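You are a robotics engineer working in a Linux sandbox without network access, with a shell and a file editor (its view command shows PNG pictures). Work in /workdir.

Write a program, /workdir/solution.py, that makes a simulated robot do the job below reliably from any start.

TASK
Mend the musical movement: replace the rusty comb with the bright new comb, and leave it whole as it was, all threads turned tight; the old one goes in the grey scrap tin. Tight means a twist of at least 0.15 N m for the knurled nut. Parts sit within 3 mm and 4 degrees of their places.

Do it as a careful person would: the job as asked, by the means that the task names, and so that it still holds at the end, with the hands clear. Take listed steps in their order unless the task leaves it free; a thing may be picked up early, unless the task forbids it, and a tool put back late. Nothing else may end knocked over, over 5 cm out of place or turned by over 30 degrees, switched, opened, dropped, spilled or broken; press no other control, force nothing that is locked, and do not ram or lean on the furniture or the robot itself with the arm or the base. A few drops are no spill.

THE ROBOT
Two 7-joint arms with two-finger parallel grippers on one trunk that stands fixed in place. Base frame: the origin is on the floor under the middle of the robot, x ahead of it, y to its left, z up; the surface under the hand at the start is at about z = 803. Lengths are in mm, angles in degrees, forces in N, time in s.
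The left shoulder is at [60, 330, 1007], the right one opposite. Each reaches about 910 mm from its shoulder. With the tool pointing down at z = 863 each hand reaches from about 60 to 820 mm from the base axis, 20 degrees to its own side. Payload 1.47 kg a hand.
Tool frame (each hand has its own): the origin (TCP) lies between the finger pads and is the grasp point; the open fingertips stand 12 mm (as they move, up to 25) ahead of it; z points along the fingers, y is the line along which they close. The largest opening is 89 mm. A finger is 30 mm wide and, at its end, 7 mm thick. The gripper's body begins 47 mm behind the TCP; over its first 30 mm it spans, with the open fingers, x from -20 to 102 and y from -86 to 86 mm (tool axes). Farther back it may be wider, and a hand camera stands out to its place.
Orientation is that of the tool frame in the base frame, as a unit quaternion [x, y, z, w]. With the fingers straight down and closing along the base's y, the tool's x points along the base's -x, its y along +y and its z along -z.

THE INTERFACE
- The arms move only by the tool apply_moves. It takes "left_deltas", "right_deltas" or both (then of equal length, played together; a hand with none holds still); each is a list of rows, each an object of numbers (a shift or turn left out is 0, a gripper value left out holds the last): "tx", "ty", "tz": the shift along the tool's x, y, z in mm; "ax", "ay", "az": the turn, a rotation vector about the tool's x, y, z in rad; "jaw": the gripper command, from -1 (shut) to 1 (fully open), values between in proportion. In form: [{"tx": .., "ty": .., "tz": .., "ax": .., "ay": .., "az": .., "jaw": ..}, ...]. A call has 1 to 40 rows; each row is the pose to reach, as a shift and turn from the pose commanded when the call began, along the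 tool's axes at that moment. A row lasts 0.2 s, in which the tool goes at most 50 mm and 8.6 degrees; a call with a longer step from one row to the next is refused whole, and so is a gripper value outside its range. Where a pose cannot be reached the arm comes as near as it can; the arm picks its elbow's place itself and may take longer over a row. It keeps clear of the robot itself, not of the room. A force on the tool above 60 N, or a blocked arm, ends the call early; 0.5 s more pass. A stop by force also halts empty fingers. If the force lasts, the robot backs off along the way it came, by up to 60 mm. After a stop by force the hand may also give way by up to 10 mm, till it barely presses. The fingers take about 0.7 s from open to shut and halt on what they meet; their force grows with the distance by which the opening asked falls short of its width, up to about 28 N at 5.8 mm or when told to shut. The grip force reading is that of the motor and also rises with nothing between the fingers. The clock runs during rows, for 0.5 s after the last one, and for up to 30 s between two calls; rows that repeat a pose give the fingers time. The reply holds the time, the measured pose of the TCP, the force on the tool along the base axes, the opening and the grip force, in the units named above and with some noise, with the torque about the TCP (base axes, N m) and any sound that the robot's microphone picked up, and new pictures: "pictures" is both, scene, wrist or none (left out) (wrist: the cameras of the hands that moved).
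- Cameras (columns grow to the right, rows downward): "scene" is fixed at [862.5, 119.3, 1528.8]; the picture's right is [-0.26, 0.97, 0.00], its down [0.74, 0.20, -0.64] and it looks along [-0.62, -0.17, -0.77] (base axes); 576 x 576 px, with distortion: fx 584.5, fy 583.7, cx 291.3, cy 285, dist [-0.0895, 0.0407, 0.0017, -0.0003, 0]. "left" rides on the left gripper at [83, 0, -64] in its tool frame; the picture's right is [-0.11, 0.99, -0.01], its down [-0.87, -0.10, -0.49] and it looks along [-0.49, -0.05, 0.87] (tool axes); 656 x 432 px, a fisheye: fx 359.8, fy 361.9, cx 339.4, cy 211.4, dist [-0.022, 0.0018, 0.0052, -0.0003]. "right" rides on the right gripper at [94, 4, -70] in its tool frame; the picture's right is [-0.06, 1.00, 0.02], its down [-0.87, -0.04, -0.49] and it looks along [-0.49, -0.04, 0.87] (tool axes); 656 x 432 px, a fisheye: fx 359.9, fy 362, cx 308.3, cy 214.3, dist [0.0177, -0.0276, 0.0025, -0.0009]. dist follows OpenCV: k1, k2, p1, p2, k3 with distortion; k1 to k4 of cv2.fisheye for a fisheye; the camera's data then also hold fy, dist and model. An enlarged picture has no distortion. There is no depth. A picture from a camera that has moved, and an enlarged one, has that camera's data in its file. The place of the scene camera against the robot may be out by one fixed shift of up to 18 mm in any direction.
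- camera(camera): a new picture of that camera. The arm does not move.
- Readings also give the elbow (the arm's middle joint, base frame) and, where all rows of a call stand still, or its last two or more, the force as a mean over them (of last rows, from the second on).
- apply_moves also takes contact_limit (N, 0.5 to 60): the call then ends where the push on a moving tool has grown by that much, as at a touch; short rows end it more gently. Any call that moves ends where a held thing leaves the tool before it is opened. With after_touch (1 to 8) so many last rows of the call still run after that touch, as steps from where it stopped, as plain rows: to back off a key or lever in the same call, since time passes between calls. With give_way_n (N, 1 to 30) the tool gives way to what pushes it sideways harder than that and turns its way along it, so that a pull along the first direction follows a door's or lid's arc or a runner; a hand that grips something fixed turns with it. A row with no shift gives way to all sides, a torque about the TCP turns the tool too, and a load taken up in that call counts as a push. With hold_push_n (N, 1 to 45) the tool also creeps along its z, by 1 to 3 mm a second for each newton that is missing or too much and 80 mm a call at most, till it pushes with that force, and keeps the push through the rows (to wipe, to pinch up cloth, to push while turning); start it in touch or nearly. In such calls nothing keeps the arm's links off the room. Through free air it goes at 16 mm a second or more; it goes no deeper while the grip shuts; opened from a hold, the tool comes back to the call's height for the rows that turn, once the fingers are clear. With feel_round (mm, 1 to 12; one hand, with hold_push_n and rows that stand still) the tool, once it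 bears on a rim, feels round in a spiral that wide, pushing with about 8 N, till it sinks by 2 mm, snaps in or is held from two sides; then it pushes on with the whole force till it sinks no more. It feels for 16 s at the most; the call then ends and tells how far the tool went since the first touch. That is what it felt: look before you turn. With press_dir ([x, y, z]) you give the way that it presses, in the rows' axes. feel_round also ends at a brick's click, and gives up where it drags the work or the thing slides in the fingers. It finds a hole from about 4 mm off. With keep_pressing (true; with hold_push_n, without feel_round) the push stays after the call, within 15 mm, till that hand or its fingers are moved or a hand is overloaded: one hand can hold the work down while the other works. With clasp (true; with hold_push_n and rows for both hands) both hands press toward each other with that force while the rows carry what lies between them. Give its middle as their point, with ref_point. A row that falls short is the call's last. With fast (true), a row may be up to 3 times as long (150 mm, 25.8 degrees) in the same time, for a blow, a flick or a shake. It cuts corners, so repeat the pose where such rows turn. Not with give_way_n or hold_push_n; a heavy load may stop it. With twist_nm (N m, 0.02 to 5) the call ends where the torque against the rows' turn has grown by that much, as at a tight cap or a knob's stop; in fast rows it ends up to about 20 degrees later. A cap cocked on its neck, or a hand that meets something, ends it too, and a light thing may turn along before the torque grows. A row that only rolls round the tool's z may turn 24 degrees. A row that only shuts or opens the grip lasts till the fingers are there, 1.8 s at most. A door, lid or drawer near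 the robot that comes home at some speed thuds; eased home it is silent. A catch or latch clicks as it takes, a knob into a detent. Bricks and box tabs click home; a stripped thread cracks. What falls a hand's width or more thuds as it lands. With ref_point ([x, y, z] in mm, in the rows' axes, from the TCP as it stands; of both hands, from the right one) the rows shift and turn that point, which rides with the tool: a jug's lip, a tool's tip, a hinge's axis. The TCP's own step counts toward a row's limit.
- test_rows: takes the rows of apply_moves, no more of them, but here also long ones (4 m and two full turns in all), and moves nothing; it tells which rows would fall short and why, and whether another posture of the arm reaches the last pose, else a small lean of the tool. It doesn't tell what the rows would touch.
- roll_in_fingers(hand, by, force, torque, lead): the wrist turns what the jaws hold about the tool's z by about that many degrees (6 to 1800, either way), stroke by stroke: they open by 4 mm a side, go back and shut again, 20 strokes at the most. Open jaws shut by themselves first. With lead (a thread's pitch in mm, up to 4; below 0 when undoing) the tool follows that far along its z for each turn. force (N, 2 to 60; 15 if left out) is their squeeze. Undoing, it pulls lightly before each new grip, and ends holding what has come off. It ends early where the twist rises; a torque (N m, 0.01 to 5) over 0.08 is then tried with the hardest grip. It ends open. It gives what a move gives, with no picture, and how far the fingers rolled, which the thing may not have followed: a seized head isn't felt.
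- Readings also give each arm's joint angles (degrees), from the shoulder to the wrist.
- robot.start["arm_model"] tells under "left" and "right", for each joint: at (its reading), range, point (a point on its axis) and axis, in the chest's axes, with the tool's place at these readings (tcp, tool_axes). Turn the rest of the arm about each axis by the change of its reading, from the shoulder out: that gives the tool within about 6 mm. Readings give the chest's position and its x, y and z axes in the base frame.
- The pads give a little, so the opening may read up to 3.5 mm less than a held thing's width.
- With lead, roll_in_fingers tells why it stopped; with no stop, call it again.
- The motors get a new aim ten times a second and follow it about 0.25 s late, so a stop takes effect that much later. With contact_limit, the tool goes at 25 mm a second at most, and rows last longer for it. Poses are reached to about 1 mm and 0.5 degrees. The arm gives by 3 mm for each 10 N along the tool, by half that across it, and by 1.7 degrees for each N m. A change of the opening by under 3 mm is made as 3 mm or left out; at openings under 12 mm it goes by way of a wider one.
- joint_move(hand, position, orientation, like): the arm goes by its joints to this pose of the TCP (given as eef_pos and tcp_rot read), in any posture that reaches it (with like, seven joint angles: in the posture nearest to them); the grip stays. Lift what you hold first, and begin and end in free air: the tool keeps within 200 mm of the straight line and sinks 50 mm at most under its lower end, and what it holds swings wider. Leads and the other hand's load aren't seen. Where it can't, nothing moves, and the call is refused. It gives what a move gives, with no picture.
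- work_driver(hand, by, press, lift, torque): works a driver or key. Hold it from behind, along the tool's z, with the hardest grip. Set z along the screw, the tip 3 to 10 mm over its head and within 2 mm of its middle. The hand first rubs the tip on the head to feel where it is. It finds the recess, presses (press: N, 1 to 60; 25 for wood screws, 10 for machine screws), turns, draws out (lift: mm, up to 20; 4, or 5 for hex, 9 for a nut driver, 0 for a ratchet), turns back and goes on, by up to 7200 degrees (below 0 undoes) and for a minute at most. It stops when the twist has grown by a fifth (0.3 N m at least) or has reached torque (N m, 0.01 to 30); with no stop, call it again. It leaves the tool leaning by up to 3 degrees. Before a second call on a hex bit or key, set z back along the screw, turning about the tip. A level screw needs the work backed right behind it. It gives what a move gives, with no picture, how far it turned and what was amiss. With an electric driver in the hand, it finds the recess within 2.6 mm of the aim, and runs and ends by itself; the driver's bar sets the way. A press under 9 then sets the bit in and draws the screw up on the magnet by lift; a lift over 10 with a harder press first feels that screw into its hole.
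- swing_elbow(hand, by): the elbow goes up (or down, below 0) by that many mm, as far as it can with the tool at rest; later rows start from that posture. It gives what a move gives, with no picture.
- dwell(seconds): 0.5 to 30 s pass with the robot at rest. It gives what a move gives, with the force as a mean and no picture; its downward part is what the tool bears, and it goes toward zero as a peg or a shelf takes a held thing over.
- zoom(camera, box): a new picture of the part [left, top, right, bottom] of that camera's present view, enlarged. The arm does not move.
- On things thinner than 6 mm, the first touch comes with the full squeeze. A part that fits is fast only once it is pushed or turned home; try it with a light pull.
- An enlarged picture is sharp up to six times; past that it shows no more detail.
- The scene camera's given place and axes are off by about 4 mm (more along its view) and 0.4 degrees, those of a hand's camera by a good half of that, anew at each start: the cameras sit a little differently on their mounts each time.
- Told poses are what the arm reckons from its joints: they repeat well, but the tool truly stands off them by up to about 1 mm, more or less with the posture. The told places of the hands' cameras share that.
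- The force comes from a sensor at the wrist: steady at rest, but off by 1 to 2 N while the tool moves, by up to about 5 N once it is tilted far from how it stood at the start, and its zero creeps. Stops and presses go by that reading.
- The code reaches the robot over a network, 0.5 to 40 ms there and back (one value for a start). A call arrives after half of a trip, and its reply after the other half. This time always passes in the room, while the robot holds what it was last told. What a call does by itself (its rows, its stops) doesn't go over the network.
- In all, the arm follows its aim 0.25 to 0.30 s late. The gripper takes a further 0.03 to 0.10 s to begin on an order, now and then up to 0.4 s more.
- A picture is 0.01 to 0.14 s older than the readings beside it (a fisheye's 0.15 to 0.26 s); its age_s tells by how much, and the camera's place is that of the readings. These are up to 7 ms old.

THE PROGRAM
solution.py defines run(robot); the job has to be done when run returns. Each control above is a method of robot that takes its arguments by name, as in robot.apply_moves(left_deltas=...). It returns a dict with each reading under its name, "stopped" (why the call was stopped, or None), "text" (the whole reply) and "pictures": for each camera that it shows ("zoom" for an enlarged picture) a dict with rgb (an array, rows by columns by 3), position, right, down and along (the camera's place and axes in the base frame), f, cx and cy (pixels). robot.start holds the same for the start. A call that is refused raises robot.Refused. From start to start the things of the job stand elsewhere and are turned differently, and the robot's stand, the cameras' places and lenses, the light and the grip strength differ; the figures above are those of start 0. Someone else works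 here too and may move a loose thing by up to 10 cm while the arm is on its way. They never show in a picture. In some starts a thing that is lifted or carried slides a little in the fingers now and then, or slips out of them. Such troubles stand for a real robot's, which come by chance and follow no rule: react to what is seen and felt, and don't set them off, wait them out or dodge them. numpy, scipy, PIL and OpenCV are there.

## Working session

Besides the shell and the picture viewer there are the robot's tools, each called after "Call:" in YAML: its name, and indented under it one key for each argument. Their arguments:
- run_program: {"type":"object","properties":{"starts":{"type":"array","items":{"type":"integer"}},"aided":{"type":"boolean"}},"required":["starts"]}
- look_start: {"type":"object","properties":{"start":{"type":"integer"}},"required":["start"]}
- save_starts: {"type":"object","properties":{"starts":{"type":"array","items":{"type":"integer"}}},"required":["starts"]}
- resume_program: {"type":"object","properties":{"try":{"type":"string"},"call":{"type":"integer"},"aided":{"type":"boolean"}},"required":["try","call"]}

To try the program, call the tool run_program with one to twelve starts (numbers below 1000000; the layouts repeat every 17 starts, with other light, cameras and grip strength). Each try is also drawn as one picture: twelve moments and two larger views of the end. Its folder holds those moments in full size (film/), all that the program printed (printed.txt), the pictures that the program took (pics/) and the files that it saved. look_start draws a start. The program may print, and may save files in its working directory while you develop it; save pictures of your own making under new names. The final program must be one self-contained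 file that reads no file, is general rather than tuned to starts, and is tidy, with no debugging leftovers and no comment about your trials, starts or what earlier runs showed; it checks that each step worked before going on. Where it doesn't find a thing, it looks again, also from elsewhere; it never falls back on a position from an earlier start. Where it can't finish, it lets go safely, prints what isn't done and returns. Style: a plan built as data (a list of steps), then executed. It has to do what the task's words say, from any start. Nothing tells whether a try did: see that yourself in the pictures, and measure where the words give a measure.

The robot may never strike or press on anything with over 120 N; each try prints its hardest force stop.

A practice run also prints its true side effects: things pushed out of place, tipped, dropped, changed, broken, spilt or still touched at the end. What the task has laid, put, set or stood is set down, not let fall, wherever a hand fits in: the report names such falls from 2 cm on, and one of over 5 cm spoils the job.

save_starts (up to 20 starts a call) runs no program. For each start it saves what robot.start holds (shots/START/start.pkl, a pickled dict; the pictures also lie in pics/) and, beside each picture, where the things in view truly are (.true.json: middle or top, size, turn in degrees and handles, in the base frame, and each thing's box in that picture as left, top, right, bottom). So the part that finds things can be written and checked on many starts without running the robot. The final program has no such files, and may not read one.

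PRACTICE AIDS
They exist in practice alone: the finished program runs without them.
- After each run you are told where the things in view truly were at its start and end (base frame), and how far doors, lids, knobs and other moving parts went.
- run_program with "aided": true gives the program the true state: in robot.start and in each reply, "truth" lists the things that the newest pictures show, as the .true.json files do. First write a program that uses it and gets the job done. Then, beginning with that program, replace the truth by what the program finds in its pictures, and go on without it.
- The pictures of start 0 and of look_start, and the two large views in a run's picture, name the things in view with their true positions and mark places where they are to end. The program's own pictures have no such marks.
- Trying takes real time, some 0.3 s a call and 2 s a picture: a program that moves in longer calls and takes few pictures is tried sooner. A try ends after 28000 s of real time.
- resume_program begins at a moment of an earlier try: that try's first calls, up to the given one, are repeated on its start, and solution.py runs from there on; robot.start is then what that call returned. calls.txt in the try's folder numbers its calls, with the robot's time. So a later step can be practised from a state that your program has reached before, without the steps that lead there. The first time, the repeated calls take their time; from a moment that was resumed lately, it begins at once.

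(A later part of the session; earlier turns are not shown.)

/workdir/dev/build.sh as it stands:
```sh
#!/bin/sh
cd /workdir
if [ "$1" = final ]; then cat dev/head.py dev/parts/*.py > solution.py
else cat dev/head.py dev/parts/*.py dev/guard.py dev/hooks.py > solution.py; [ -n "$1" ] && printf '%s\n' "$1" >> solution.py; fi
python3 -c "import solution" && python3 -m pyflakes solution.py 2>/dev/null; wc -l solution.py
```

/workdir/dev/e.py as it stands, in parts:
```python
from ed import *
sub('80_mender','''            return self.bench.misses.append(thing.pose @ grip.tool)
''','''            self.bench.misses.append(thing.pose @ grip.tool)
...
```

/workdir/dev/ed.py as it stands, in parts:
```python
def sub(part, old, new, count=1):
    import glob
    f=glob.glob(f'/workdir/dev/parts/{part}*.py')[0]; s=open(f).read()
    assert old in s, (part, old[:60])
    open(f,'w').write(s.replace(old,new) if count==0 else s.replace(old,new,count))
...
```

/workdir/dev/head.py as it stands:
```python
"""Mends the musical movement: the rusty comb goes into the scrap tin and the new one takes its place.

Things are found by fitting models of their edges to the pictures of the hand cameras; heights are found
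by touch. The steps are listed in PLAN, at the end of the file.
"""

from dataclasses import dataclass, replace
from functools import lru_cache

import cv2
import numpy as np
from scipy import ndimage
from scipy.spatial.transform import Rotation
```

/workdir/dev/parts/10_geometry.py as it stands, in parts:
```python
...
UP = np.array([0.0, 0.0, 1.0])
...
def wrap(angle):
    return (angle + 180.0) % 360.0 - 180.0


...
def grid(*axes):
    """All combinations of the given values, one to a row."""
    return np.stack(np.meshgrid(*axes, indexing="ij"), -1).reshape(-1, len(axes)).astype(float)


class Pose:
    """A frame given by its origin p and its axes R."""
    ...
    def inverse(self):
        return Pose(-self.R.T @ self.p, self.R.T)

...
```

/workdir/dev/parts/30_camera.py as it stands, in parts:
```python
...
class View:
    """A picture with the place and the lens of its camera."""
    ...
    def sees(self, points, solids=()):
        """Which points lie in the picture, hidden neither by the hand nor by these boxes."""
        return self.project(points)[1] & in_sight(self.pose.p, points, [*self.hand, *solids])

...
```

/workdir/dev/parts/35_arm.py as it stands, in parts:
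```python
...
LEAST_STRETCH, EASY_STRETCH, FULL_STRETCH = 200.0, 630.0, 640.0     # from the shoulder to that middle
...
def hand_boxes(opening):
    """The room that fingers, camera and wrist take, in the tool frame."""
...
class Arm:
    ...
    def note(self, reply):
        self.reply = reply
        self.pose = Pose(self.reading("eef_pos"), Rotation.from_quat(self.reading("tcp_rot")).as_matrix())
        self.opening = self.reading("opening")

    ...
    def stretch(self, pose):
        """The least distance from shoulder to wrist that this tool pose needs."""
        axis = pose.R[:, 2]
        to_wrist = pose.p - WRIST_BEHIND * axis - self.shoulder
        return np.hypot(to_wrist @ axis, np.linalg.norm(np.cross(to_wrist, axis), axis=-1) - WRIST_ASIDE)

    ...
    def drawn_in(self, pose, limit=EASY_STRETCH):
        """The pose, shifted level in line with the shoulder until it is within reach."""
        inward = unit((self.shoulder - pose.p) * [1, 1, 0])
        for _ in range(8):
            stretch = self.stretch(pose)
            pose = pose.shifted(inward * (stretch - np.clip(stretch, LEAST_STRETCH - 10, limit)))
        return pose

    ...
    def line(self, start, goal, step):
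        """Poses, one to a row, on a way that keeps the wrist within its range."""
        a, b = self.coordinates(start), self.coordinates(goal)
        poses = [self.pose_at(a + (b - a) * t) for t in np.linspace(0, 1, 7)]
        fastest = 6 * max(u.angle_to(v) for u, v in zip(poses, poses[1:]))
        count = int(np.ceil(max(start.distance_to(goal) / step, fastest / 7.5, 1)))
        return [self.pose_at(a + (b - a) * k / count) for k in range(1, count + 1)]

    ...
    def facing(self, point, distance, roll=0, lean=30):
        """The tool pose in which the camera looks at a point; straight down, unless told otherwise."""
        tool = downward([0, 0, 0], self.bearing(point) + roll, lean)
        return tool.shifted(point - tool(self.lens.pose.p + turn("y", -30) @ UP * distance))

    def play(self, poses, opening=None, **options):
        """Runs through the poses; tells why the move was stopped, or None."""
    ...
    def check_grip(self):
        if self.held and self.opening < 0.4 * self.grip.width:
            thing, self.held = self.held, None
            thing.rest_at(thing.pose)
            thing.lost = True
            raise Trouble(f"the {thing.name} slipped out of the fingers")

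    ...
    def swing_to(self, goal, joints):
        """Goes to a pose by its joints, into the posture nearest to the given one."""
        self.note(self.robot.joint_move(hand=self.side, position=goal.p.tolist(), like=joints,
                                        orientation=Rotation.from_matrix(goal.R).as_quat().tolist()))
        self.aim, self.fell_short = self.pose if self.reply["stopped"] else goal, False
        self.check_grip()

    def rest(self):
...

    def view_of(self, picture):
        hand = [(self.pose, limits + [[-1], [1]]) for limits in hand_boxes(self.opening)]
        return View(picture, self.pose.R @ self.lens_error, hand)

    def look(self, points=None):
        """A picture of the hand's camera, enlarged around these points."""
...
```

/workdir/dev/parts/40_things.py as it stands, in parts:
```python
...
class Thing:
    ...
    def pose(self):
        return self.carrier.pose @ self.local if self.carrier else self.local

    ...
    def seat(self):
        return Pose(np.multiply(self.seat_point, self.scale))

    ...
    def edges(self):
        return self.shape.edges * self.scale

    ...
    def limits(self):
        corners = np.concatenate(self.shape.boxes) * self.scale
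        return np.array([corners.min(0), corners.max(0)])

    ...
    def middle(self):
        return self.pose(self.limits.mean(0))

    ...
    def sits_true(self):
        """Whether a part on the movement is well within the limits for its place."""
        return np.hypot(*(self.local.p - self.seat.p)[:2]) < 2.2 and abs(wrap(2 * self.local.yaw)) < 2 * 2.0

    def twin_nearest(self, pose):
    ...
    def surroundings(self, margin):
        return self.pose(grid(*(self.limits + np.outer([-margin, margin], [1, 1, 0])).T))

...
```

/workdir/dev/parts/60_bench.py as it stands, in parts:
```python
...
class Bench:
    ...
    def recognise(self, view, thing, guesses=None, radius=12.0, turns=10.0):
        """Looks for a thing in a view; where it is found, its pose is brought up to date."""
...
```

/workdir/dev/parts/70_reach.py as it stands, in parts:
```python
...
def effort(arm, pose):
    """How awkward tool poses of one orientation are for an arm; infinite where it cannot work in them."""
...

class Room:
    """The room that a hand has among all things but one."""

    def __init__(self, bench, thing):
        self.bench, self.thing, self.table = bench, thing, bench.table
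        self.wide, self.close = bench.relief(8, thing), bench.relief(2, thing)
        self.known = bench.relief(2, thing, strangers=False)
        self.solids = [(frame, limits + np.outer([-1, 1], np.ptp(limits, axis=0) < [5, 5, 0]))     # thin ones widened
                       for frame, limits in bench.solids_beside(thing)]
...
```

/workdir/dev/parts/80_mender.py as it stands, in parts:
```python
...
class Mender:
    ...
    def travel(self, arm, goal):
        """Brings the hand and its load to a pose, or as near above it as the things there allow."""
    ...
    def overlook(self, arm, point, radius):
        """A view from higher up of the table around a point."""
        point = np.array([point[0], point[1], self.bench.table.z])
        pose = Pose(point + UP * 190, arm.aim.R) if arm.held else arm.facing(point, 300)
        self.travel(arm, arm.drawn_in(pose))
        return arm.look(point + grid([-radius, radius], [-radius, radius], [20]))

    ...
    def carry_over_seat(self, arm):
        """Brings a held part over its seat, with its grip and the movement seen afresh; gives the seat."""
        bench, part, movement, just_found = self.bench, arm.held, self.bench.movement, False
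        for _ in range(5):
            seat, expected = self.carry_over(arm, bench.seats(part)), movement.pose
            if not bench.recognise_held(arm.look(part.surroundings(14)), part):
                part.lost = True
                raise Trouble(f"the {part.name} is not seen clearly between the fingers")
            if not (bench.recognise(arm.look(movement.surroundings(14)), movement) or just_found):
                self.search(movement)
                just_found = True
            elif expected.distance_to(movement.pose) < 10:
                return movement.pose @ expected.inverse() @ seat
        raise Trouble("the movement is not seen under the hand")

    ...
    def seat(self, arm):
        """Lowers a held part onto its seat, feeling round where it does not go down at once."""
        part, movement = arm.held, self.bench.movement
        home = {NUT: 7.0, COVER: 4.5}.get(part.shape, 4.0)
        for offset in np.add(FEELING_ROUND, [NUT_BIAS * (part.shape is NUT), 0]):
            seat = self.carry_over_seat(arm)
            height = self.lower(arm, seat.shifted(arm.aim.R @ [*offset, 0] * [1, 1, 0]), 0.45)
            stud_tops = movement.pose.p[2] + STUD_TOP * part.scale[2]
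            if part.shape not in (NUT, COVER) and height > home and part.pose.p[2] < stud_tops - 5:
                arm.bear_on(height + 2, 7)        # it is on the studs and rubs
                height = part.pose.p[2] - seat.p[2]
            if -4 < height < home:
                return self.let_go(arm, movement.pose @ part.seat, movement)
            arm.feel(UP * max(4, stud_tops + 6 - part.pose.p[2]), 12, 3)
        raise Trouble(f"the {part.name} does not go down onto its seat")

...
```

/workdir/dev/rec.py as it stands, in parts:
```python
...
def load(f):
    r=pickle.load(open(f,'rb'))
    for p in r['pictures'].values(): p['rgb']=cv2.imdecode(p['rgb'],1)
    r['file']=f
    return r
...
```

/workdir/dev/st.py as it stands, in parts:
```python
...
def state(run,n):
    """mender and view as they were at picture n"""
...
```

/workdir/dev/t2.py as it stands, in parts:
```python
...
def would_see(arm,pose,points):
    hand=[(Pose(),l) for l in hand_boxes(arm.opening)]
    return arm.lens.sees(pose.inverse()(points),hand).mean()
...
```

```bash
cd /workdir/dev; cat ed.py; cat > e1.py <<'E'
from ed import *
sub('35_arm','''        """Goes to a pose by its joints, into the posture nearest to the given one."""
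        self.note(self.robot.joint_move(hand=self.side, position=goal.p.tolist(), like=joints,
                                        orientation=Rotation.from_matrix(goal.R).as_quat().tolist()))
        self.aim, self.fell_short = self.pose if self.reply["stopped"] else goal, False
        self.check_grip()
''','''        """Goes to a pose by its joints, into the posture nearest to the given one; straight there if they cannot."""
        for _ in range(2):
            try:
                self.note(self.robot.joint_move(hand=self.side, position=goal.p.tolist(), like=joints,
                                                orientation=Rotation.from_matrix(goal.R).as_quat().tolist()))
                self.aim = self.pose if self.reply["stopped"] else goal
                break
            except self.robot.Refused:
                self.play(self.line(self.aim, goal, 35) + [goal] * 2)
        self.fell_short = False
        self.check_grip()
''')
sub('35_arm','''    def view_of(self, picture):''','''    def would_see(self, pose, points):
        """The share of these points that the camera has in view at a tool pose."""
        return self.lens.sees(pose.inverse()(points), [(Pose(), limits) for limits in hand_boxes(self.opening)]).mean()

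    def view_of(self, picture):''')
sub('70_reach','''class Room:''','''def vantage(arm, point):
    """The pose in which a hand, turned as it is, has the best view of the table around a point."""
    around = point + grid(range(-90, 91, 30), range(-90, 91, 30), [20])
    poses = [arm.drawn_in(Pose(point + offset, arm.aim.R), EASY_STRETCH - 15)
             for offset in grid(range(-160, 161, 40), range(-160, 161, 40), [190])]
    return min(poses, key=lambda pose: min(effort(arm, pose), 2000) + np.linalg.norm(pose.p - point)
               - 1000 * min(arm.would_see(pose, around), 0.85))


class Room:''')
sub('80_mender','''        pose = Pose(point + UP * 190, arm.aim.R) if arm.held else arm.facing(point, 300)
        self.travel(arm, arm.drawn_in(pose))
''','''        self.travel(arm, vantage(arm, point) if arm.held else arm.drawn_in(arm.facing(point, 300)))
''')
sub('80_mender','''            if not (bench.recognise(arm.look(movement.surroundings(14)), movement) or just_found):
''','''            in_view = arm.would_see(arm.pose, movement.pose(movement.edges[:, 0])) > 0.55
            if not (in_view and bench.recognise(arm.look(movement.surroundings(14)), movement) or just_found):
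''')
sub('80_mender','COVER: 4.5}','COVER: 3.2}')
sub('40_things','''        return np.hypot(*(self.local.p - self.seat.p)[:2]) < 2.2 and abs(wrap(2 * self.local.yaw)) < 2 * 2.0
''','''        along, across, _ = np.abs(self.local.p - self.seat.p)
        at_ends = across + self.limits[1, 0] * abs(self.local.R[1, 0])
        return max(np.hypot(along, across), at_ends) < 2.3
''')
E
python3 e1.py; sh build.sh 'CALLS, SECS = 1300, 3600'
cat > t5.py <<'E'
from st import *
def pic(run,n):
    j=json.load(open(f'/workdir/runs/{run}/pics/{n:03d}_zoom.json')); j['rgb']=cv2.imread(f'/workdir/runs/{run}/pics/{n:03d}_zoom.png')[...,::-1].copy(); return j
for run,n,o in (('045_start229',511,0),('045_start225',470,0),('045_start225',470,535),('045_start225',378,0),('042_start216',628,0),('030_start205',699,0)):
    m,arm,v=state(run,n); b=m.bench; mv=b.movement
    if o:
        lens=arm.pose.inverse()@View(v.picture).pose; arm.pose=arm.aim=View(pic('044_start225',o)).pose@lens.inverse()
    p=np.r_[mv.middle[:2],b.table.z]; w=vantage(arm,p)
    print(run,round(arm.pose.tilt),w.p-p,'eff',effort(arm,w),'stretch',arm.stretch(w),'see',arm.would_see(w,mv.pose(mv.edges[:,0])),arm.would_see(arm.pose,mv.pose(mv.edges[:,0])))
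E
python3 t5.py
```

```text
def sub(part, old, new, count=1):
    import glob
    f=glob.glob(f'/workdir/dev/parts/{part}*.py')[0]; s=open(f).read()
    assert old in s, (part, old[:60])
    open(f,'w').write(s.replace(old,new) if count==0 else s.replace(old,new,count))
def between(part, a, b, new):
    import glob
    f=glob.glob(f'/workdir/dev/parts/{part}*.py')[0]; s=open(f).read()
    i=s.index(a); j=s.index(b,i+1) if b else len(s)
    open(f,'w').write(s[:i]+new+s[j:])
2204 solution.py
045_start229 63 [-120.   80.  190.] eff 11.545526267929116 stretch 377.6474708109461 see 0.9304347826086956 0.40869565217391307
045_start225 43 [-80.   0. 190.] eff 7.650171691762171 stretch 303.0119570272715 see 0.8869565217391304 0.808695652173913
045_start225 63 [-80.  80. 190.] eff 10.292921544679963 stretch 324.2364644842196 see 0.8347826086956521 0.29130434782608694
045_start225 0 [  0.   0. 190.] eff 0.018678184029937484 stretch 512.0705638519962 see 1.0 0.8869565217391304
042_start216 30 [-40.   0. 190.] eff 4.819778922134436 stretch 474.64935757763817 see 0.908695652173913 0.8173913043478261
030_start205 0 [  0.   0. 190.] eff 0.7383850192008294 stretch 574.9860957561251 see 1.0 0.9869565217391304
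```

```bash
cd /workdir/dev; sh build.sh 'CALLS, SECS = 500, 1500
del PLAN[5:17]
_ug = usual_grips
def usual_grips(thing):
    return [replace(g, cost=500 - 4 * g.cost) if thing.shape is COVER else g for g in _ug(thing)]'
```

```text
2208 solution.py
```

Call:
run_program:
  starts: [225,229,195,208,216,203,210,217]
  aided: true

```text
start 225: the program ran to its end; ended at 237 s after 94 calls; force stops 0; side effects: none; picture: runs/046_start225/film.png
truly, at the start (base frame, mm): bright new comb middle [636.0, -98.0, 801.0], turned 4.0 degrees; brass clamp bar middle [597.0, -190.0, 851.0], turned 152.0 degrees; clear dust cover middle [586.0, -211.0, 860.0], turned 152.0 degrees; knurled nut middle [622.0, -202.0, 863.0], turned 38.0 degrees; knurled nut middle [573.0, -177.0, 862.0], turned 152.0 degrees; rusty comb middle [592.0, -199.0, 841.0], turned 152.0 degrees; scrap tin top [374.0, -134.0, 798.0], turned 169.0 degrees; lighter trigger middle [383.0, -301.0, 825.0], slid to -0.0 (shut 0.0, open 3.0); plant jug middle [540.0, -418.0, 855.0], turned -115.0 degrees; long gas lighter middle [352.0, -295.0, 807.0], turned 168.0 degrees; candle snuffer middle [381.0, -403.0, 812.0], turned 141.0 degrees; pillar candle middle [361.0, -545.0, 845.0], turned 143.0 degrees; musical movement middle [586.0, -211.0, 830.0], turned 152.0 degrees; music box crank middle [580.0, -478.0, 818.0], turned to -0.0 degrees (shut 0.0, open 360.0); grey scrap tin middle [374.0, -134.0, 805.0], turned 169.0 degrees; music box lid middle [696.0, -486.0, 871.0], turned to -0.0 degrees (shut 0.0, open 100.0)
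truly, at the end (base frame, mm): bright new comb middle [636.0, -98.0, 801.0], turned 4.0 degrees; brass clamp bar middle [597.0, -190.0, 851.0], turned 152.0 degrees; clear dust cover middle [585.0, -211.0, 860.0], turned 152.0 degrees; knurled nut middle [622.0, -202.0, 863.0], turned 38.0 degrees; knurled nut middle [573.0, -177.0, 862.0], turned 152.0 degrees; rusty comb middle [592.0, -199.0, 841.0], turned 152.0 degrees; scrap tin top [374.0, -134.0, 798.0], turned 169.0 degrees; pillar candle middle [361.0, -545.0, 845.0], turned 143.0 degrees; lighter trigger middle [383.0, -301.0, 825.0], slid to -0.0 (shut 0.0, open 3.0); candle snuffer middle [381.0, -403.0, 812.0], turned 141.0 degrees; pillar candle middle [250.0, -592.0, 828.0], turned 141.0 degrees; long gas lighter middle [352.0, -295.0, 807.0], turned 168.0 degrees; plant jug middle [540.0, -418.0, 855.0], turned -115.0 degrees; music box crank middle [580.0, -478.0, 818.0], turned to -0.0 degrees (shut 0.0, open 360.0)
truly, parts that move: lighter trigger slides from 0 (shut) to 3 (open) mm: -0 at the start, -0 to -0 on the way, -0 at the end; music box crank turns from 0 (shut) to 360 (open) degrees: -0 at the start, -0 to -0 on the way, -0 at the end; music box lid turns from 0 (shut) to 100 (open) degrees: -0 at the start, -0 to -0 on the way, -0 at the end; typewriter carriage slides from 0 (shut) to 137 (open) mm: 0 at the start, 0 to 0 on the way, 0 at the end; typewriter P key slides from 0 (shut) to 12 (open) mm: -0 at the start, -0 to -0 on the way, -0 at the end; typewriter 0 key slides from 0 (shut) to 12 (open) mm: -0 at the start, -0 to -0 on the way, -0 at the end; typewriter stop key slides from 0 (shut) to 12 (open) mm: -0 at the start, -0 to -0 on the way, -0 at the end; typewriter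 L key slides from 0 (shut) to 12 (open) mm: -0 at the start, -0 to -0 on the way, -0 at the end
take off the cover: the cover slipped out of the fingers
The movement is mended.

start 229: the program ran to its end; ended at 329 s after 132 calls; force stops 0; side effects: none; picture: runs/046_start229/film.png
truly, at the start (base frame, mm): bright new comb middle [448.0, 48.0, 813.0], turned 7.0 degrees; brass clamp bar middle [675.0, 58.0, 862.0], turned -156.0 degrees; clear dust cover middle [685.0, 36.0, 871.0], turned -156.0 degrees; knurled nut middle [700.0, 69.0, 873.0], turned -156.0 degrees; knurled nut middle [651.0, 47.0, 873.0], turned 174.0 degrees; rusty comb middle [679.0, 49.0, 853.0], turned -156.0 degrees; scrap tin top [506.0, -73.0, 811.0], turned -171.0 degrees; lighter trigger middle [521.0, -193.0, 837.0], slid to -0.0 (shut 0.0, open 3.0); grey scrap tin middle [506.0, -73.0, 818.0], turned -171.0 degrees; long gas lighter middle [489.0, -198.0, 819.0], turned -170.0 degrees; candle snuffer middle [614.0, -303.0, 824.0], turned -156.0 degrees; pillar candle middle [655.0, -383.0, 860.0], turned -142.0 degrees
truly, at the end (base frame, mm): bright new comb middle [448.0, 48.0, 813.0], turned 7.0 degrees; brass clamp bar middle [675.0, 58.0, 862.0], turned -156.0 degrees; clear dust cover middle [687.0, 36.0, 871.0], turned -156.0 degrees; knurled nut middle [700.0, 69.0, 873.0], turned -156.0 degrees; knurled nut middle [651.0, 47.0, 873.0], turned 174.0 degrees; rusty comb middle [679.0, 49.0, 853.0], turned -156.0 degrees; scrap tin top [506.0, -73.0, 811.0], turned -171.0 degrees; lighter trigger middle [521.0, -193.0, 837.0], slid to -0.0 (shut 0.0, open 3.0)
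truly, parts that move: lighter trigger slides from 0 (shut) to 3 (open) mm: -0 at the start, -0 to -0 on the way, -0 at the end; music box crank turns from 0 (shut) to 360 (open) degrees: -0 at the start, -0 to -0 on the way, -0 at the end; music box lid turns from 0 (shut) to 100 (open) degrees: -0 at the start, -0 to -0 on the way, -0 at the end; typewriter space bar slides from 0 (shut) to 10 (open) mm: -0 at the start, -0 to -0 on the way, -0 at the end
put the cover back: the cover slipped out of the fingers
The movement is mended.

start 195: the program ran to its end; ended at 229 s after 85 calls; force stops 0; side effects: none; picture: runs/046_start195/film.png
truly, at the start (base frame, mm): bright new comb middle [448.0, 48.0, 813.0], turned 7.0 degrees; brass clamp bar middle [675.0, 58.0, 862.0], turned -156.0 degrees; clear dust cover middle [685.0, 36.0, 871.0], turned -156.0 degrees; knurled nut middle [700.0, 69.0, 873.0], turned -156.0 degrees; knurled nut middle [651.0, 47.0, 873.0], turned 174.0 degrees; rusty comb middle [679.0, 49.0, 853.0], turned -156.0 degrees; scrap tin top [506.0, -73.0, 811.0], turned -171.0 degrees; lighter trigger middle [521.0, -193.0, 837.0], slid to -0.0 (shut 0.0, open 3.0); grey scrap tin middle [506.0, -73.0, 818.0], turned -171.0 degrees; long gas lighter middle [489.0, -198.0, 819.0], turned -170.0 degrees; musical movement middle [685.0, 36.0, 842.0], turned -156.0 degrees
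truly, at the end (base frame, mm): bright new comb middle [448.0, 48.0, 813.0], turned 7.0 degrees; brass clamp bar middle [675.0, 58.0, 862.0], turned -156.0 degrees; clear dust cover middle [685.0, 36.0, 871.0], turned -156.0 degrees; knurled nut middle [700.0, 69.0, 873.0], turned -156.0 degrees; knurled nut middle [651.0, 47.0, 873.0], turned 174.0 degrees; rusty comb middle [679.0, 49.0, 853.0], turned -156.0 degrees; scrap tin top [506.0, -73.0, 811.0], turned -171.0 degrees; lighter trigger middle [521.0, -193.0, 837.0], slid to -0.0 (shut 0.0, open 3.0)
truly, parts that move: lighter trigger slides from 0 (shut) to 3 (open) mm: -0 at the start, -0 to -0 on the way, -0 at the end; music box crank turns from 0 (shut) to 360 (open) degrees: -0 at the start, -0 to -0 on the way, -0 at the end; music box lid turns from 0 (shut) to 100 (open) degrees: -0 at the start, -0 to -0 on the way, -0 at the end
The movement is mended.

start 208: the program ran to its end; ended at 242 s after 82 calls; force stops 0; side effects: none; picture: runs/046_start208/film.png
truly, at the start (base frame, mm): bright new comb middle [636.0, -98.0, 801.0], turned 4.0 degrees; brass clamp bar middle [597.0, -190.0, 851.0], turned 152.0 degrees; clear dust cover middle [586.0, -211.0, 860.0], turned 152.0 degrees; knurled nut middle [622.0, -202.0, 863.0], turned 38.0 degrees; knurled nut middle [573.0, -177.0, 861.0], turned 152.0 degrees; rusty comb middle [592.0, -199.0, 841.0], turned 152.0 degrees; scrap tin top [374.0, -134.0, 798.0], turned 169.0 degrees; lighter trigger middle [383.0, -301.0, 825.0], slid to -0.0 (shut 0.0, open 3.0); long gas lighter middle [352.0, -295.0, 807.0], turned 168.0 degrees; candle snuffer middle [381.0, -403.0, 812.0], turned 141.0 degrees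; plant jug middle [540.0, -418.0, 855.0], turned -115.0 degrees; pillar candle middle [361.0, -545.0, 845.0], turned 143.0 degrees; grey scrap tin middle [374.0, -134.0, 805.0], turned 169.0 degrees; pillar candle middle [250.0, -592.0, 828.0], turned 141.0 degrees; music box crank middle [580.0, -478.0, 818.0], turned to -0.0 degrees (shut 0.0, open 360.0); musical movement middle [586.0, -211.0, 830.0], turned 152.0 degrees
truly, at the end (base frame, mm): bright new comb middle [636.0, -98.0, 801.0], turned 4.0 degrees; brass clamp bar middle [597.0, -190.0, 851.0], turned 152.0 degrees; clear dust cover middle [584.0, -211.0, 860.0], turned 153.0 degrees; knurled nut middle [622.0, -202.0, 863.0], turned 38.0 degrees; knurled nut middle [573.0, -177.0, 861.0], turned 152.0 degrees; rusty comb middle [592.0, -199.0, 841.0], turned 152.0 degrees; scrap tin top [374.0, -134.0, 798.0], turned 169.0 degrees; pillar candle middle [361.0, -545.0, 845.0], turned 143.0 degrees; lighter trigger middle [383.0, -301.0, 825.0], slid to -0.0 (shut 0.0, open 3.0); candle snuffer middle [381.0, -403.0, 812.0], turned 141.0 degrees; pillar candle middle [250.0, -592.0, 828.0], turned 141.0 degrees; long gas lighter middle [352.0, -295.0, 807.0], turned 168.0 degrees; plant jug middle [540.0, -418.0, 855.0], turned -115.0 degrees; music box crank middle [580.0, -478.0, 818.0], turned to -0.0 degrees (shut 0.0, open 360.0)
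truly, parts that move: lighter trigger slides from 0 (shut) to 3 (open) mm: -0 at the start, -0 to -0 on the way, -0 at the end; music box crank turns from 0 (shut) to 360 (open) degrees: -0 at the start, -0 to -0 on the way, -0 at the end; music box lid turns from 0 (shut) to 100 (open) degrees: -0 at the start, -0 to -0 on the way, -0 at the end; typewriter carriage slides from 0 (shut) to 137 (open) mm: 0 at the start, 0 to 0 on the way, 0 at the end; typewriter P key slides from 0 (shut) to 12 (open) mm: -0 at the start, -0 to -0 on the way, -0 at the end; typewriter 0 key slides from 0 (shut) to 12 (open) mm: -0 at the start, -0 to -0 on the way, -0 at the end; typewriter O key slides from 0 (shut) to 12 (open) mm: -0 at the start, -0 to -0 on the way, -0 at the end; typewriter L key slides from 0 (shut) to 12 (open) mm: -0 at the start, -0 to -0 on the way, -0 at the end
The movement is mended.

start 216: the program ran to its end; ended at 183 s after 77 calls; force stops 0; side effects: none; picture: runs/046_start216/film.png
truly, at the start (base frame, mm): bright new comb middle [492.0, -64.0, 797.0], turned -96.0 degrees; brass clamp bar middle [662.0, 114.0, 845.0], turned -116.0 degrees; clear dust cover middle [683.0, 104.0, 854.0], turned -116.0 degrees; knurled nut middle [674.0, 138.0, 857.0], turned -100.0 degrees; knurled nut middle [650.0, 90.0, 856.0], turned 100.0 degrees; rusty comb middle [671.0, 110.0, 836.0], turned -116.0 degrees; scrap tin top [597.0, -114.0, 795.0], turned -131.0 degrees; grey scrap tin middle [597.0, -114.0, 801.0], turned -131.0 degrees; musical movement middle [683.0, 104.0, 825.0], turned -116.0 degrees
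truly, at the end (base frame, mm): bright new comb middle [492.0, -64.0, 797.0], turned -96.0 degrees; brass clamp bar middle [662.0, 114.0, 845.0], turned -116.0 degrees; clear dust cover middle [684.0, 104.0, 854.0], turned -117.0 degrees; knurled nut middle [674.0, 138.0, 857.0], turned -100.0 degrees; knurled nut middle [650.0, 90.0, 856.0], turned 100.0 degrees; rusty comb middle [671.0, 110.0, 836.0], turned -116.0 degrees; scrap tin top [597.0, -114.0, 795.0], turned -131.0 degrees
truly, parts that move: lighter trigger slides from 0 (shut) to 3 (open) mm: -0 at the start, -0 to -0 on the way, -0 at the end; music box lid turns from 0 (shut) to 100 (open) degrees: -0 at the start, -0 to -0 on the way, -0 at the end; music box crank turns from 0 (shut) to 360 (open) degrees: -0 at the start, -0 to -0 on the way, -0 at the end; typewriter stop key slides from 0 (shut) to 12 (open) mm: -0 at the start, -0 to -0 on the way, -0 at the end; typewriter P key slides from 0 (shut) to 12 (open) mm: -0 at the start, -0 to -0 on the way, -0 at the end
The movement is mended.

start 203: the program ran to its end; ended at 178 s after 74 calls; force stops 0; side effects: none; picture: runs/046_start203/film.png
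truly, at the start (base frame, mm): bright new comb middle [492.0, 68.0, 815.0], turned -25.0 degrees; brass clamp bar middle [678.0, -26.0, 864.0], turned 154.0 degrees; clear dust cover middle [668.0, -48.0, 873.0], turned 154.0 degrees; knurled nut middle [703.0, -38.0, 876.0], turned -159.0 degrees; knurled nut middle [654.0, -14.0, 876.0], turned 49.0 degrees; rusty comb middle [674.0, -35.0, 854.0], turned 154.0 degrees; scrap tin top [470.0, -28.0, 813.0], turned 161.0 degrees; lighter trigger middle [483.0, -214.0, 839.0], slid to -0.0 (shut 0.0, open 3.0); long gas lighter middle [453.0, -203.0, 821.0], turned 161.0 degrees; grey scrap tin middle [470.0, -28.0, 819.0], turned 161.0 degrees; candle snuffer middle [476.0, -306.0, 826.0], turned 166.0 degrees; pillar candle middle [358.0, -429.0, 841.0], turned -143.0 degrees; pillar candle middle [492.0, -427.0, 857.0], turned -162.0 degrees; plant jug middle [644.0, -232.0, 869.0], turned -146.0 degrees; musical movement middle [668.0, -48.0, 844.0], turned 154.0 degrees
truly, at the end (base frame, mm): bright new comb middle [492.0, 68.0, 815.0], turned -25.0 degrees; brass clamp bar middle [678.0, -26.0, 864.0], turned 154.0 degrees; clear dust cover middle [668.0, -48.0, 873.0], turned 155.0 degrees; knurled nut middle [703.0, -38.0, 876.0], turned -159.0 degrees; knurled nut middle [654.0, -14.0, 876.0], turned 49.0 degrees; rusty comb middle [674.0, -35.0, 854.0], turned 154.0 degrees; scrap tin top [470.0, -28.0, 813.0], turned 161.0 degrees; pillar candle middle [358.0, -429.0, 841.0], turned -143.0 degrees; pillar candle middle [492.0, -427.0, 857.0], turned -162.0 degrees; candle snuffer middle [476.0, -306.0, 826.0], turned 166.0 degrees; lighter trigger middle [483.0, -214.0, 839.0], slid to -0.0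 (shut 0.0, open 3.0); long gas lighter middle [453.0, -203.0, 821.0], turned 161.0 degrees
truly, parts that move: lighter trigger slides from 0 (shut) to 3 (open) mm: -0 at the start, -0 to -0 on the way, -0 at the end; music box crank turns from 0 (shut) to 360 (open) degrees: -0 at the start, -0 to -0 on the way, -0 at the end; music box lid turns from 0 (shut) to 100 (open) degrees: -0 at the start, -0 to -0 on the way, -0 at the end; typewriter stop key slides from 0 (shut) to 12 (open) mm: -0 at the start, -0 to -0 on the way, -0 at the end; typewriter P key slides from 0 (shut) to 12 (open) mm: -0 at the start, -0 to -0 on the way, -0 at the end; typewriter L key slides from 0 (shut) to 12 (open) mm: -0 at the start, -0 to -0 on the way, -0 at the end; typewriter comma key slides from 0 (shut) to 12 (open) mm: -0 at the start, -0 to -0 on the way, -0 at the end
The movement is mended.

start 210: the program ran to its end; ended at 211 s after 90 calls; force stops 0; side effects: none; picture: runs/046_start210/film.png
truly, at the start (base frame, mm): bright new comb middle [373.0, 141.0, 803.0], turned -92.0 degrees; brass clamp bar middle [571.0, 115.0, 853.0], turned -158.0 degrees; clear dust cover middle [580.0, 92.0, 861.0], turned -158.0 degrees; knurled nut middle [596.0, 125.0, 865.0], turned -167.0 degrees; knurled nut middle [545.0, 105.0, 864.0], turned 68.0 degrees; rusty comb middle [574.0, 105.0, 843.0], turned -158.0 degrees; scrap tin top [385.0, 13.0, 801.0], turned 175.0 degrees; lighter trigger middle [437.0, -72.0, 827.0], slid to -0.0 (shut 0.0, open 3.0); long gas lighter middle [406.0, -79.0, 809.0], turned -168.0 degrees; candle snuffer middle [475.0, -221.0, 816.0], turned -158.0 degrees; plant jug middle [605.0, -67.0, 857.0],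 turned -99.0 degrees; pillar candle middle [530.0, -296.0, 851.0], turned -155.0 degrees; grey scrap tin middle [385.0, 13.0, 808.0], turned 175.0 degrees; music box crank middle [679.0, -208.0, 821.0], turned to -0.0 degrees (shut 0.0, open 360.0); musical movement middle [580.0, 92.0, 832.0], turned -158.0 degrees; music box lid middle [756.0, -120.0, 874.0], turned to -0.0 degrees (shut 0.0, open 100.0)
truly, at the end (base frame, mm): bright new comb middle [373.0, 141.0, 803.0], turned -92.0 degrees; brass clamp bar middle [571.0, 115.0, 853.0], turned -158.0 degrees; clear dust cover middle [580.0, 92.0, 861.0], turned -158.0 degrees; knurled nut middle [596.0, 125.0, 865.0], turned -167.0 degrees; knurled nut middle [545.0, 105.0, 864.0], turned 68.0 degrees; rusty comb middle [574.0, 105.0, 843.0], turned -158.0 degrees; scrap tin top [385.0, 13.0, 801.0], turned 175.0 degrees; pillar candle middle [442.0, -428.0, 832.0], turned -133.0 degrees; pillar candle middle [530.0, -296.0, 851.0], turned -155.0 degrees; candle snuffer middle [475.0, -221.0, 816.0], turned -158.0 degrees
truly, parts that move: lighter trigger slides from 0 (shut) to 3 (open) mm: -0 at the start, -0 to -0 on the way, -0 at the end; music box crank turns from 0 (shut) to 360 (open) degrees: -0 at the start, -0 to -0 on the way, -0 at the end; music box lid turns from 0 (shut) to 100 (open) degrees: -0 at the start, -0 to -0 on the way, -0 at the end; typewriter space bar slides from 0 (shut) to 10 (open) mm: -0 at the start, -0 to -0 on the way, -0 at the end; typewriter V key slides from 0 (shut) to 12 (open) mm: -0 at the start, -0 to -0 on the way, -0 at the end; typewriter B key slides from 0 (shut) to 12 (open) mm: -0 at the start, -0 to -0 on the way, -0 at the end
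The movement is mended.

start 217: the program ran to its end; ended at 201 s after 85 calls; force stops 0; side effects: none; picture: runs/046_start217/film.png
truly, at the start (base frame, mm): bright new comb middle [580.0, -140.0, 807.0], turned -89.0 degrees; brass clamp bar middle [640.0, 98.0, 858.0], turned -104.0 degrees; clear dust cover middle [664.0, 92.0, 867.0], turned -104.0 degrees; knurled nut middle [647.0, 125.0, 869.0], turned 24.0 degrees; knurled nut middle [633.0, 71.0, 869.0], turned -104.0 degrees; rusty comb middle [650.0, 96.0, 848.0], turned -104.0 degrees; scrap tin top [685.0, -133.0, 805.0], turned -83.0 degrees; musical movement middle [664.0, 92.0, 837.0], turned -104.0 degrees
truly, at the end (base frame, mm): bright new comb middle [580.0, -140.0, 807.0], turned -89.0 degrees; brass clamp bar middle [640.0, 98.0, 858.0], turned -104.0 degrees; clear dust cover middle [664.0, 93.0, 867.0], turned -104.0 degrees; knurled nut middle [647.0, 125.0, 869.0], turned 24.0 degrees; knurled nut middle [633.0, 71.0, 869.0], turned -104.0 degrees; rusty comb middle [650.0, 96.0, 848.0], turned -104.0 degrees; scrap tin top [685.0, -133.0, 805.0], turned -83.0 degrees
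truly, parts that move: lighter trigger slides from 0 (shut) to 3 (open) mm: -0 at the start, -0 to -0 on the way, -0 at the end; music box lid turns from 0 (shut) to 100 (open) degrees: -0 at the start, -0 to -0 on the way, -0 at the end; music box crank turns from 0 (shut) to 360 (open) degrees: -0 at the start, -0 to -0 on the way, -0 at the end; typewriter space bar slides from 0 (shut) to 10 (open) mm: -0 at the start, -0 to -0 on the way, -0 at the end; typewriter C key slides from 0 (shut) to 12 (open) mm: -0 at the start, -0 to -0 on the way, -0 at the end; typewriter X key slides from 0 (shut) to 12 (open) mm: -0 at the start, -0 to -0 on the way, -0 at the end; typewriter V key slides from 0 (shut) to 12 (open) mm: -0 at the start, -0 to -0 on the way, -0 at the end
The movement is mended.
```

```bash
cd /workdir/runs; for s in 225 229 195 208 210 217; do echo == $s; sed -n '/STEP put the cover back/,$p' 046_start$s/log.txt | sed -E 's/hue [^ ]+//; s/\([-0-9. ]+ y[-0-9.]+ t[0-9.]+\) +inhand//' | cut -c1-150 | grep -v "STEP\|END"; done
```

```text
== 225
70   see cover True 0.75 0.75 (846.3 -209.1 794.8 y-179.6 t0.0)   ERR 0.4 0.0 -0.2 y0 T0
73   grip cover right 18.9 w 19.3 roll -29 tilt 62 stretch 548 dz -0.0
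74   see cover closer 0.73  (-73.7 0.6 55.6 y141.5 t62.4) ERR 0.0 -0.2 0.0 y1 T0
77   see cover True 0.74 0.80 0.68 0.66 0.44 0.28  (-72.1 0.2 54.0 y141.7 t62.7) ERR -0.5 -0.4 3.3 y0 T0
79   see movement True 0.82 0.82 (586.2 -211.5 794.8 y152.6 t0.0)   ERR 0.5 -0.2 -0.2 y1 T0
81   see cover True 0.70 0.67 0.77 0.63 0.65 0.43  (-73.7 -0.1 55.8 y142.1 t62.4) ERR 0.1 0.3 1.4 y0 T1
89   lower cover 0.0 (586.2 -211.5 817.4 y152.6 t0.0) 
92   see movement True 0.77 0.77 (585.6 -211.4 794.8 y152.7 t0.0)   ERR 0.1 -0.6 -0.2 y1 T0
92   see cover True 0.72 (585.9 -211.2 817.4 y152.4 t0.0)  local (-0.2 -0.3 -0.0 y-0.3 t0.0) ERR 0.8 0.5 0.4 y0 T0
== 229
53   see cover True 0.70 0.70 (876.3 72.5 807.1 y-71.9 t0.0)   ERR 0.2 -0.6 0.1 y0 T0
56   grip cover left 18.5 w 18.9 roll 26 tilt 62 stretch 603 dz -0.5
57   see cover closer 0.75  (-71.6 -0.4 55.3 y85.4 t62.1) ERR 0.2 -0.3 0.5 y0 T0
59 TROUBLE the cover slipped out of the fingers
70   see movement closer 0.70 (685.7 35.6 807.1 y-155.8 t0.0)   ERR -0.1 -0.8 0.1 y0 T0
70   see cover True r100 best 0.68 up 0.97  L[-133, 40, 12, 78, 0, -14] (826.3 53.9 819.3 y-77.8 t14.4)   ERR -5.2 8.4 12.3 y0 T14
79   see movement closer 0.73 (685.6 35.4 807.1 y-155.6 t0.0)   ERR -0.4 -0.8 0.1 y0 T0
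79   see cover True r28 best 0.66 up 0.97  L[-134, 41, 11, 78, 0, -14] (826.8 53.8 818.2 y-78.0 t13.6)   ERR -5.2 8.0 11.2 y0 T14
79   any ('left', 'w 18.9 cost 58 block 0 way 0 lee 1.0', '(832.7 55.3 906.5 y12.2 t50.0)', [142, 262, 67]) cpu 66
82   see cover closer 0.65 (827.1 53.8 818.5 y-78.0 t13.6)   ERR -9.2 -0.2 11.5 y0 T14
85   grip cover left 18.8 w 18.9 roll 32 tilt 50 stretch 606 dz -0.0
90   lower cover 0.7 (857.6 59.9 807.1 y-71.6 t0.6) 
101   see movement closer 0.68 (685.5 35.0 807.1 y-155.6 t0.0)   ERR -0.8 -0.8 0.1 y0 T0
101   see cover True r100 best 0.68 up 1.00  L[-164, 47, 0, 84, 0, 0] (857.6 60.2 807.1 y-71.4 t0.0)   ERR 0.1 0.5 0.1 y-0 T0
110   see movement closer 0.00 (685.5 35.0 807.1 y-155.6 t0.0)   ERR -0.8 -0.8 0.1 y0 T0
110   see cover True r28 best 0.67 up 1.00  L[-165, 47, 0, 84, 0, 0] (857.8 60.2 807.1 y-71.2 t0.0)   ERR 0.2 0.2 0.1 y-0 T0
113   see cover True 0.70 0.70 (858.0 60.2 807.1 y-70.8 t0.0)   ERR -0.0 0.2 0.1 y0 T0
116   grip cover left 18.8 w 18.9 roll 28 tilt 62 stretch 593 dz 0.5
117   see cover closer 0.77  (-72.7 -0.5 56.0 y86.0 t62.3) ERR -0.7 -0.1 0.2 y-0 T0
120   see cover True 0.78 0.75 0.57 0.44 0.38 0.26  (-72.4 -0.1 55.4 y85.8 t61.9) ERR 0.4 -0.4 1.5 y0 T1
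122   see movement True 0.88 0.87 (686.3 35.2 807.1 y-155.7 t0.0)   ERR 1.1 1.0 0.1 y0 T0
124   see cover True 0.76 0.72 0.56 0.47 0.30 0.26  (-72.3 -0.2 55.7 y85.8 t61.8) ERR 0.9 -0.2 0.3 y0 T0
127   lower cover 0.5 (686.3 35.2 829.3 y-155.7 t0.0) 
130   see movement True 0.74 0.48 (685.1 35.3 807.1 y-155.9 t0.0)   ERR 0.7 -0.1 0.1 y0 T0
130   see cover True 0.70 (685.5 35.2 829.3 y-155.8 t0.0)  local (-0.3 0.3 -0.0 y0.1 t0.0) ERR 0.4 -1.7 0.3 y0 T0
== 195
53   see cover True 0.71 0.71 (869.8 49.2 807.6 y-71.6 t0.0)   ERR 0.8 0.1 0.6 y0 T0
59   grip cover left 18.3 w 18.9 roll 28 tilt 62 stretch 607 dz 0.2
60   see cover closer 0.75  (-72.8 -0.6 54.7 y85.5 t62.5) ERR 0.6 0.4 0.9 y0 T0
63   see cover True 0.54 0.53 0.51 0.41 0.32 0.27 0.55 0.81 0.79  (-72.9 0.3 56.1 y84.0 t61.3) ERR 0.7 -1.0 2.8 y-1 T2
65   see movement True 0.82 0.82 (685.0 35.0 807.6 y-156.1 t0.0)   ERR 1.0 -0.3 0.6 y-0 T0
67   see cover True 0.80 0.76 0.61 0.43 0.44 0.26  (-72.8 0.4 55.9 y83.9 t61.2) ERR 0.0 -0.9 1.5 y0 T1
70   lower cover 4.6 (685.0 35.0 829.8 y-156.1 t0.0) 
73   see cover True 0.80 0.67 0.67 0.55 0.44 0.37  (-73.1 0.1 55.3 y84.0 t61.7) ERR 0.0 -0.4 1.6 y0 T0
75   see movement True 0.84 0.84 (684.6 35.1 807.6 y-156.1 t0.0)   ERR 0.8 -0.5 0.6 y-0 T0
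77   see cover True 0.38 0.21 0.51 0.62 0.65 0.59 0.62 0.60 0.63 0.59 0.75  (-77.5 0.4 57.1 y83.3 t61.8) ERR -0.5 -0.6 3.1 y-0 T1
80   lower cover 1.7 (684.5 35.5 829.8 y-156.1 t0.0) 
83   see movement True 0.78 0.49 (684.6 35.5 807.6 y-156.2 t0.0)   ERR 0.4 -0.5 0.6 y-0 T0
83   see cover True 0.72 (684.4 35.5 829.8 y-156.1 t0.0)  local (0.2 -0.1 -0.0 y0.1 t0.0) ERR 0.4 -0.6 0.8 y-0 T0
== 208
52   see cover True 0.63 0.63 (791.8 -287.3 794.4 y140.4 t0.0)   ERR -0.6 0.4 -0.6 y-1 T0
56   grip cover right 19.1 w 19.3 roll -44 tilt 62 stretch 518 dz 0.5
57   see cover closer 0.66  (-72.9 -0.3 56.0 y180.0 t62.7) ERR -1.6 1.1 0.6 y-1 T0
60   see cover True 0.32 0.26 0.41 0.50 0.58 0.51 0.40 0.40 0.47 0.61  (-78.0 0.0 57.3 y179.0 t62.3) ERR -0.5 0.2 3.4 y-1 T1
62   see movement True 0.77 0.78 (584.9 -210.7 794.4 y152.6 t0.0)   ERR -1.1 -0.3 -0.6 y1 T0
64   see cover True 0.60 0.51 0.48 0.49 0.42 0.30 0.60 0.42 0.42 0.53 0.66  (-77.9 0.8 57.3 y178.2 t62.2) ERR -0.3 -0.0 3.2 y-0 T1
67   lower cover 5.6 (584.9 -210.7 817.0 y152.6 t0.0) 
70   see cover True 0.58 0.50 0.59 0.50 0.51 0.40 0.60 0.42 0.44 0.56 0.68  (-79.2 0.2 56.8 y177.4 t63.0) ERR -1.1 1.4 1.6 y0 T1
72   see movement True 0.78 0.78 (584.9 -210.8 794.4 y152.6 t0.0)   ERR -1.0 -0.4 -0.6 y1 T0
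74   see cover True 0.63 0.59 0.52 0.52 0.32 0.23 0.65 0.41 0.40 0.61 0.64  (-79.1 0.4 57.4 y177.2 t62.9) ERR -0.1 0.3 1.8 y-0 T1
77   lower cover 0.8 (584.5 -210.6 817.0 y152.6 t0.0) 
80   see movement True 0.68 0.68 (585.1 -210.7 794.4 y152.6 t0.0)   ERR -0.9 -0.1 -0.6 y1 T0
80   see cover True 0.67 (584.7 -210.6 817.0 y152.9 t0.0)  local (0.4 0.1 0.0 y0.3 t0.0) ERR 0.4 0.7 0.0 y-0 T0
== 210
59   see cover True 0.71 0.71 (792.0 120.0 796.1 y-158.0 t0.0)   ERR -0.8 -0.6 -0.9 y0 T0
62   grip cover left 19.3 w 19.1 roll -22 tilt 62 stretch 506 dz 0.3
63   see cover closer 0.72  (-73.0 -0.1 55.8 y105.0 t62.2) ERR -0.3 -0.4 -0.6 y0 T0
66   see cover True 0.72 0.78 0.67 0.56 0.40 0.33  (-71.4 0.2 54.7 y104.9 t62.4) ERR -0.8 -1.0 1.4 y0 T0
71   see movement True 0.80 0.80 (578.6 91.6 796.1 y-157.8 t0.0)   ERR -0.9 -1.1 -0.9 y0 T0
73   see cover True 0.74 0.70 0.71 0.59 0.48 0.37  (-71.5 0.7 54.9 y104.9 t62.6) ERR -0.1 -1.2 2.2 y0 T0
82   lower cover 2.5 (578.6 91.6 818.4 y-157.8 t0.0) 
88   see movement True 0.73 0.73 (578.7 92.1 796.1 y-158.1 t0.0)   ERR -1.1 -0.6 -0.9 y-0 T0
88   see cover True 0.76 (578.7 91.4 818.4 y-158.0 t0.0)  local (0.2 0.6 -0.0 y0.1 t0.0) ERR -0.8 -1.1 -1.6 y0 T0
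== 217
58   see cover True 0.78 0.76 (707.2 341.6 802.1 y-80.6 t0.0)   ERR 0.2 -0.4 0.1 y-1 T0
63   grip cover left 19.2 w 19.5 roll -2 tilt 62 stretch 384 dz 0.1
64   see cover closer 0.81  (-74.0 0.3 56.1 y85.6 t62.4) ERR -0.9 -0.6 0.7 y0 T0
67   see cover True 0.78 0.72 0.65 0.50 0.36 0.29  (-73.8 0.4 56.5 y85.4 t62.2) ERR -0.9 -0.6 2.1 y-0 T0
69   see movement True 0.84 0.55 0.84 (663.7 92.1 802.1 y-104.5 t0.0)   ERR -0.3 -0.0 1.1 y-1 T0
71   see cover True 0.61 0.56 0.57 0.46 0.36 0.30 0.61 0.79 0.79  (-74.2 0.5 56.2 y84.1 t62.7) ERR -0.5 -0.0 3.1 y-1 T0
80   lower cover 1.9 (663.7 92.1 825.0 y-104.5 t0.0) 
83   see movement True 0.82 0.50 (663.9 92.2 802.1 y-104.5 t0.0)   ERR -0.2 0.1 1.1 y-1 T0
83   see cover True 0.75 (663.7 91.8 825.0 y-104.2 t0.0)  local (0.5 -0.1 -0.0 y0.4 t0.0) ERR 0.3 -1.3 1.0 y-0 T0
```

```bash
cd /workdir/runs; grep -n "cover" 045_start225/log.txt | head -8 | cut -c1-170; grep -n "cover" 045_start229/log.txt | head -6 | cut -c1-170; grep -B4 -A1 "TROUBLE" 046_start225/log.txt | cut -c1-170; grep -E "^(5[6-9]) " 046_start229/moves.txt | cut -c1-250; grep -B2 "left the\|slip" 046_start225/moves.txt | cut -c1-250
```

```text
5:27   discover scrap tin True (375.8 -130.0 803.0 y-12.4 t0.0)
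6:27   discover new comb True (638.9 -104.9 803.0 y3.1 t0.0)
7:27   discover movement True (586.7 -210.6 796.6 y152.9 t0.0)
11:33 STEP take off the cover t 81.7 real 88 cpu 33
13:36   see cover True 0.74 (585.6 -211.3 817.4 y152.4 t0.0) hue -1.22 local (0.0 -0.0 0.0 y0.1 t0.0) ERR -0.5 0.1 0.4 y0 T0
14:40   grip cover right 18.9 w 19.3 roll 40 tilt 42 stretch 357 dz 0.5
15:41   see cover closer 0.72 (586.0 -211.0 817.5 y152.5 t0.4) hue -1.48 inhand (-59.3 0.3 75.0 y-97.9 t41.5) ERR 0.6 -0.8 0.5 y1 T0
16:46   lower cover 0.1 (918.0 -258.0 794.8 y116.4 t0.0) 
5:26   discover scrap tin True (507.3 -69.8 803.0 y9.3 t0.0)
6:26   discover new comb True (452.5 37.1 803.0 y9.2 t0.0)
7:26   discover movement True (687.5 36.8 808.2 y-155.3 t0.0)
11:35 STEP take off the cover t 84.6 real 89 cpu 33
13:38   see cover True 0.73 (684.8 36.3 829.3 y-155.9 t0.0) hue -1.34 local (-0.0 -0.5 -0.0 y-0.1 t0.0) ERR -0.4 -0.2 0.3 y0 T0
14:41   grip cover left 18.5 w 19.0 roll -52 tilt 62 stretch 500 dz 0.4
36   see movement True 0.76 0.76 (585.8 -211.4 794.8 y152.6 t0.0) hue -1.19  ERR 0.0 -0.4 -0.2 y1 T0
36   see cover True 0.70 (586.4 -211.5 817.4 y152.6 t0.0) hue -1.22 local (-0.6 -0.2 -0.0 y0.1 t0.0) ERR 0.6 -0.3 0.4 y1 T0
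44   grip cover right 19.2 w 19.3 roll -41 tilt 62 stretch 323 dz 0.2
45   see cover closer 0.72 (585.7 -211.1 817.1 y152.5 t0.6) hue -1.37 inhand (-74.4 -0.4 55.8 y-179.5 t62.5) ERR 0.2 1.1 0.1 y0 T0
47 TROUBLE the cover slipped out of the fingers
58   see movement closer 0.86 (584.6 -210.7 794.8 y152.2 t0.0) hue -1.39  ERR 0.5 1.4 -0.2 y0 T0
56 left t 145.6 real 222 rows 1 {} p [861.4, 70.2, 896.7] F [0.6, -0.9, 1.6] M [0.12, 0.19, 0.08] open 18.5 J [51.4, 75.6, -56.7, 64.7, 26.8, 7.5, 36.1]  
58 left t 146.6 real 224 rows 2 {'contact_limit': 7} p [861.1, 70.3, 900.9] F [0.4, -1.0, -0.3] M [0.05, 0.21, 0.12] open 18.5 J [51.5, 75.0, -56.6, 64.8, 26.6, 7.8, 35.8]  
59 left t 149.0 real 226 rows 20 {} p [794.9, 64.0, 970.2] F [0.8, -0.6, 0.9] M [0.12, 0.16, 0.03] open 0.0 J [28.8, 38.3, -9.8, 85.2, 21.7, 10.0, -18.4] stopped in row 8 (left hand): the held thing left the tool; the commanded pose is now the measur
44 right t 115.1 real 166 rows 1 {} p [572.8, -205.0, 909.0] F [-0.3, 0.4, 0.0] M [0.0, 0.06, -0.05] open 19.2 J [4.3, 6.8, 23.9, 135.2, -99.2, 49.2, 135.1]  
46 right t 119.5 real 171 rows 19 {'contact_limit': 7} p [572.9, -204.8, 966.3] F [0.2, 0.6, -1.6] M [-0.03, -0.05, -0.08] open 19.2 J [3.7, -1.2, 23.5, 134.8, -90.6, 45.5, 124.9]  
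47 right t 124.7 real 180 rows 26 {} p [843.6, -227.6, 940.5] F [-0.2, 0.3, 0.0] M [0.01, -0.04, -0.02] open 0.0 J [0.6, 43.7, 14.5, 78.6, -98.0, 31.1, 104.7] stopped in row 17 (right hand): the held thing left the tool; the commanded pose is now the
```

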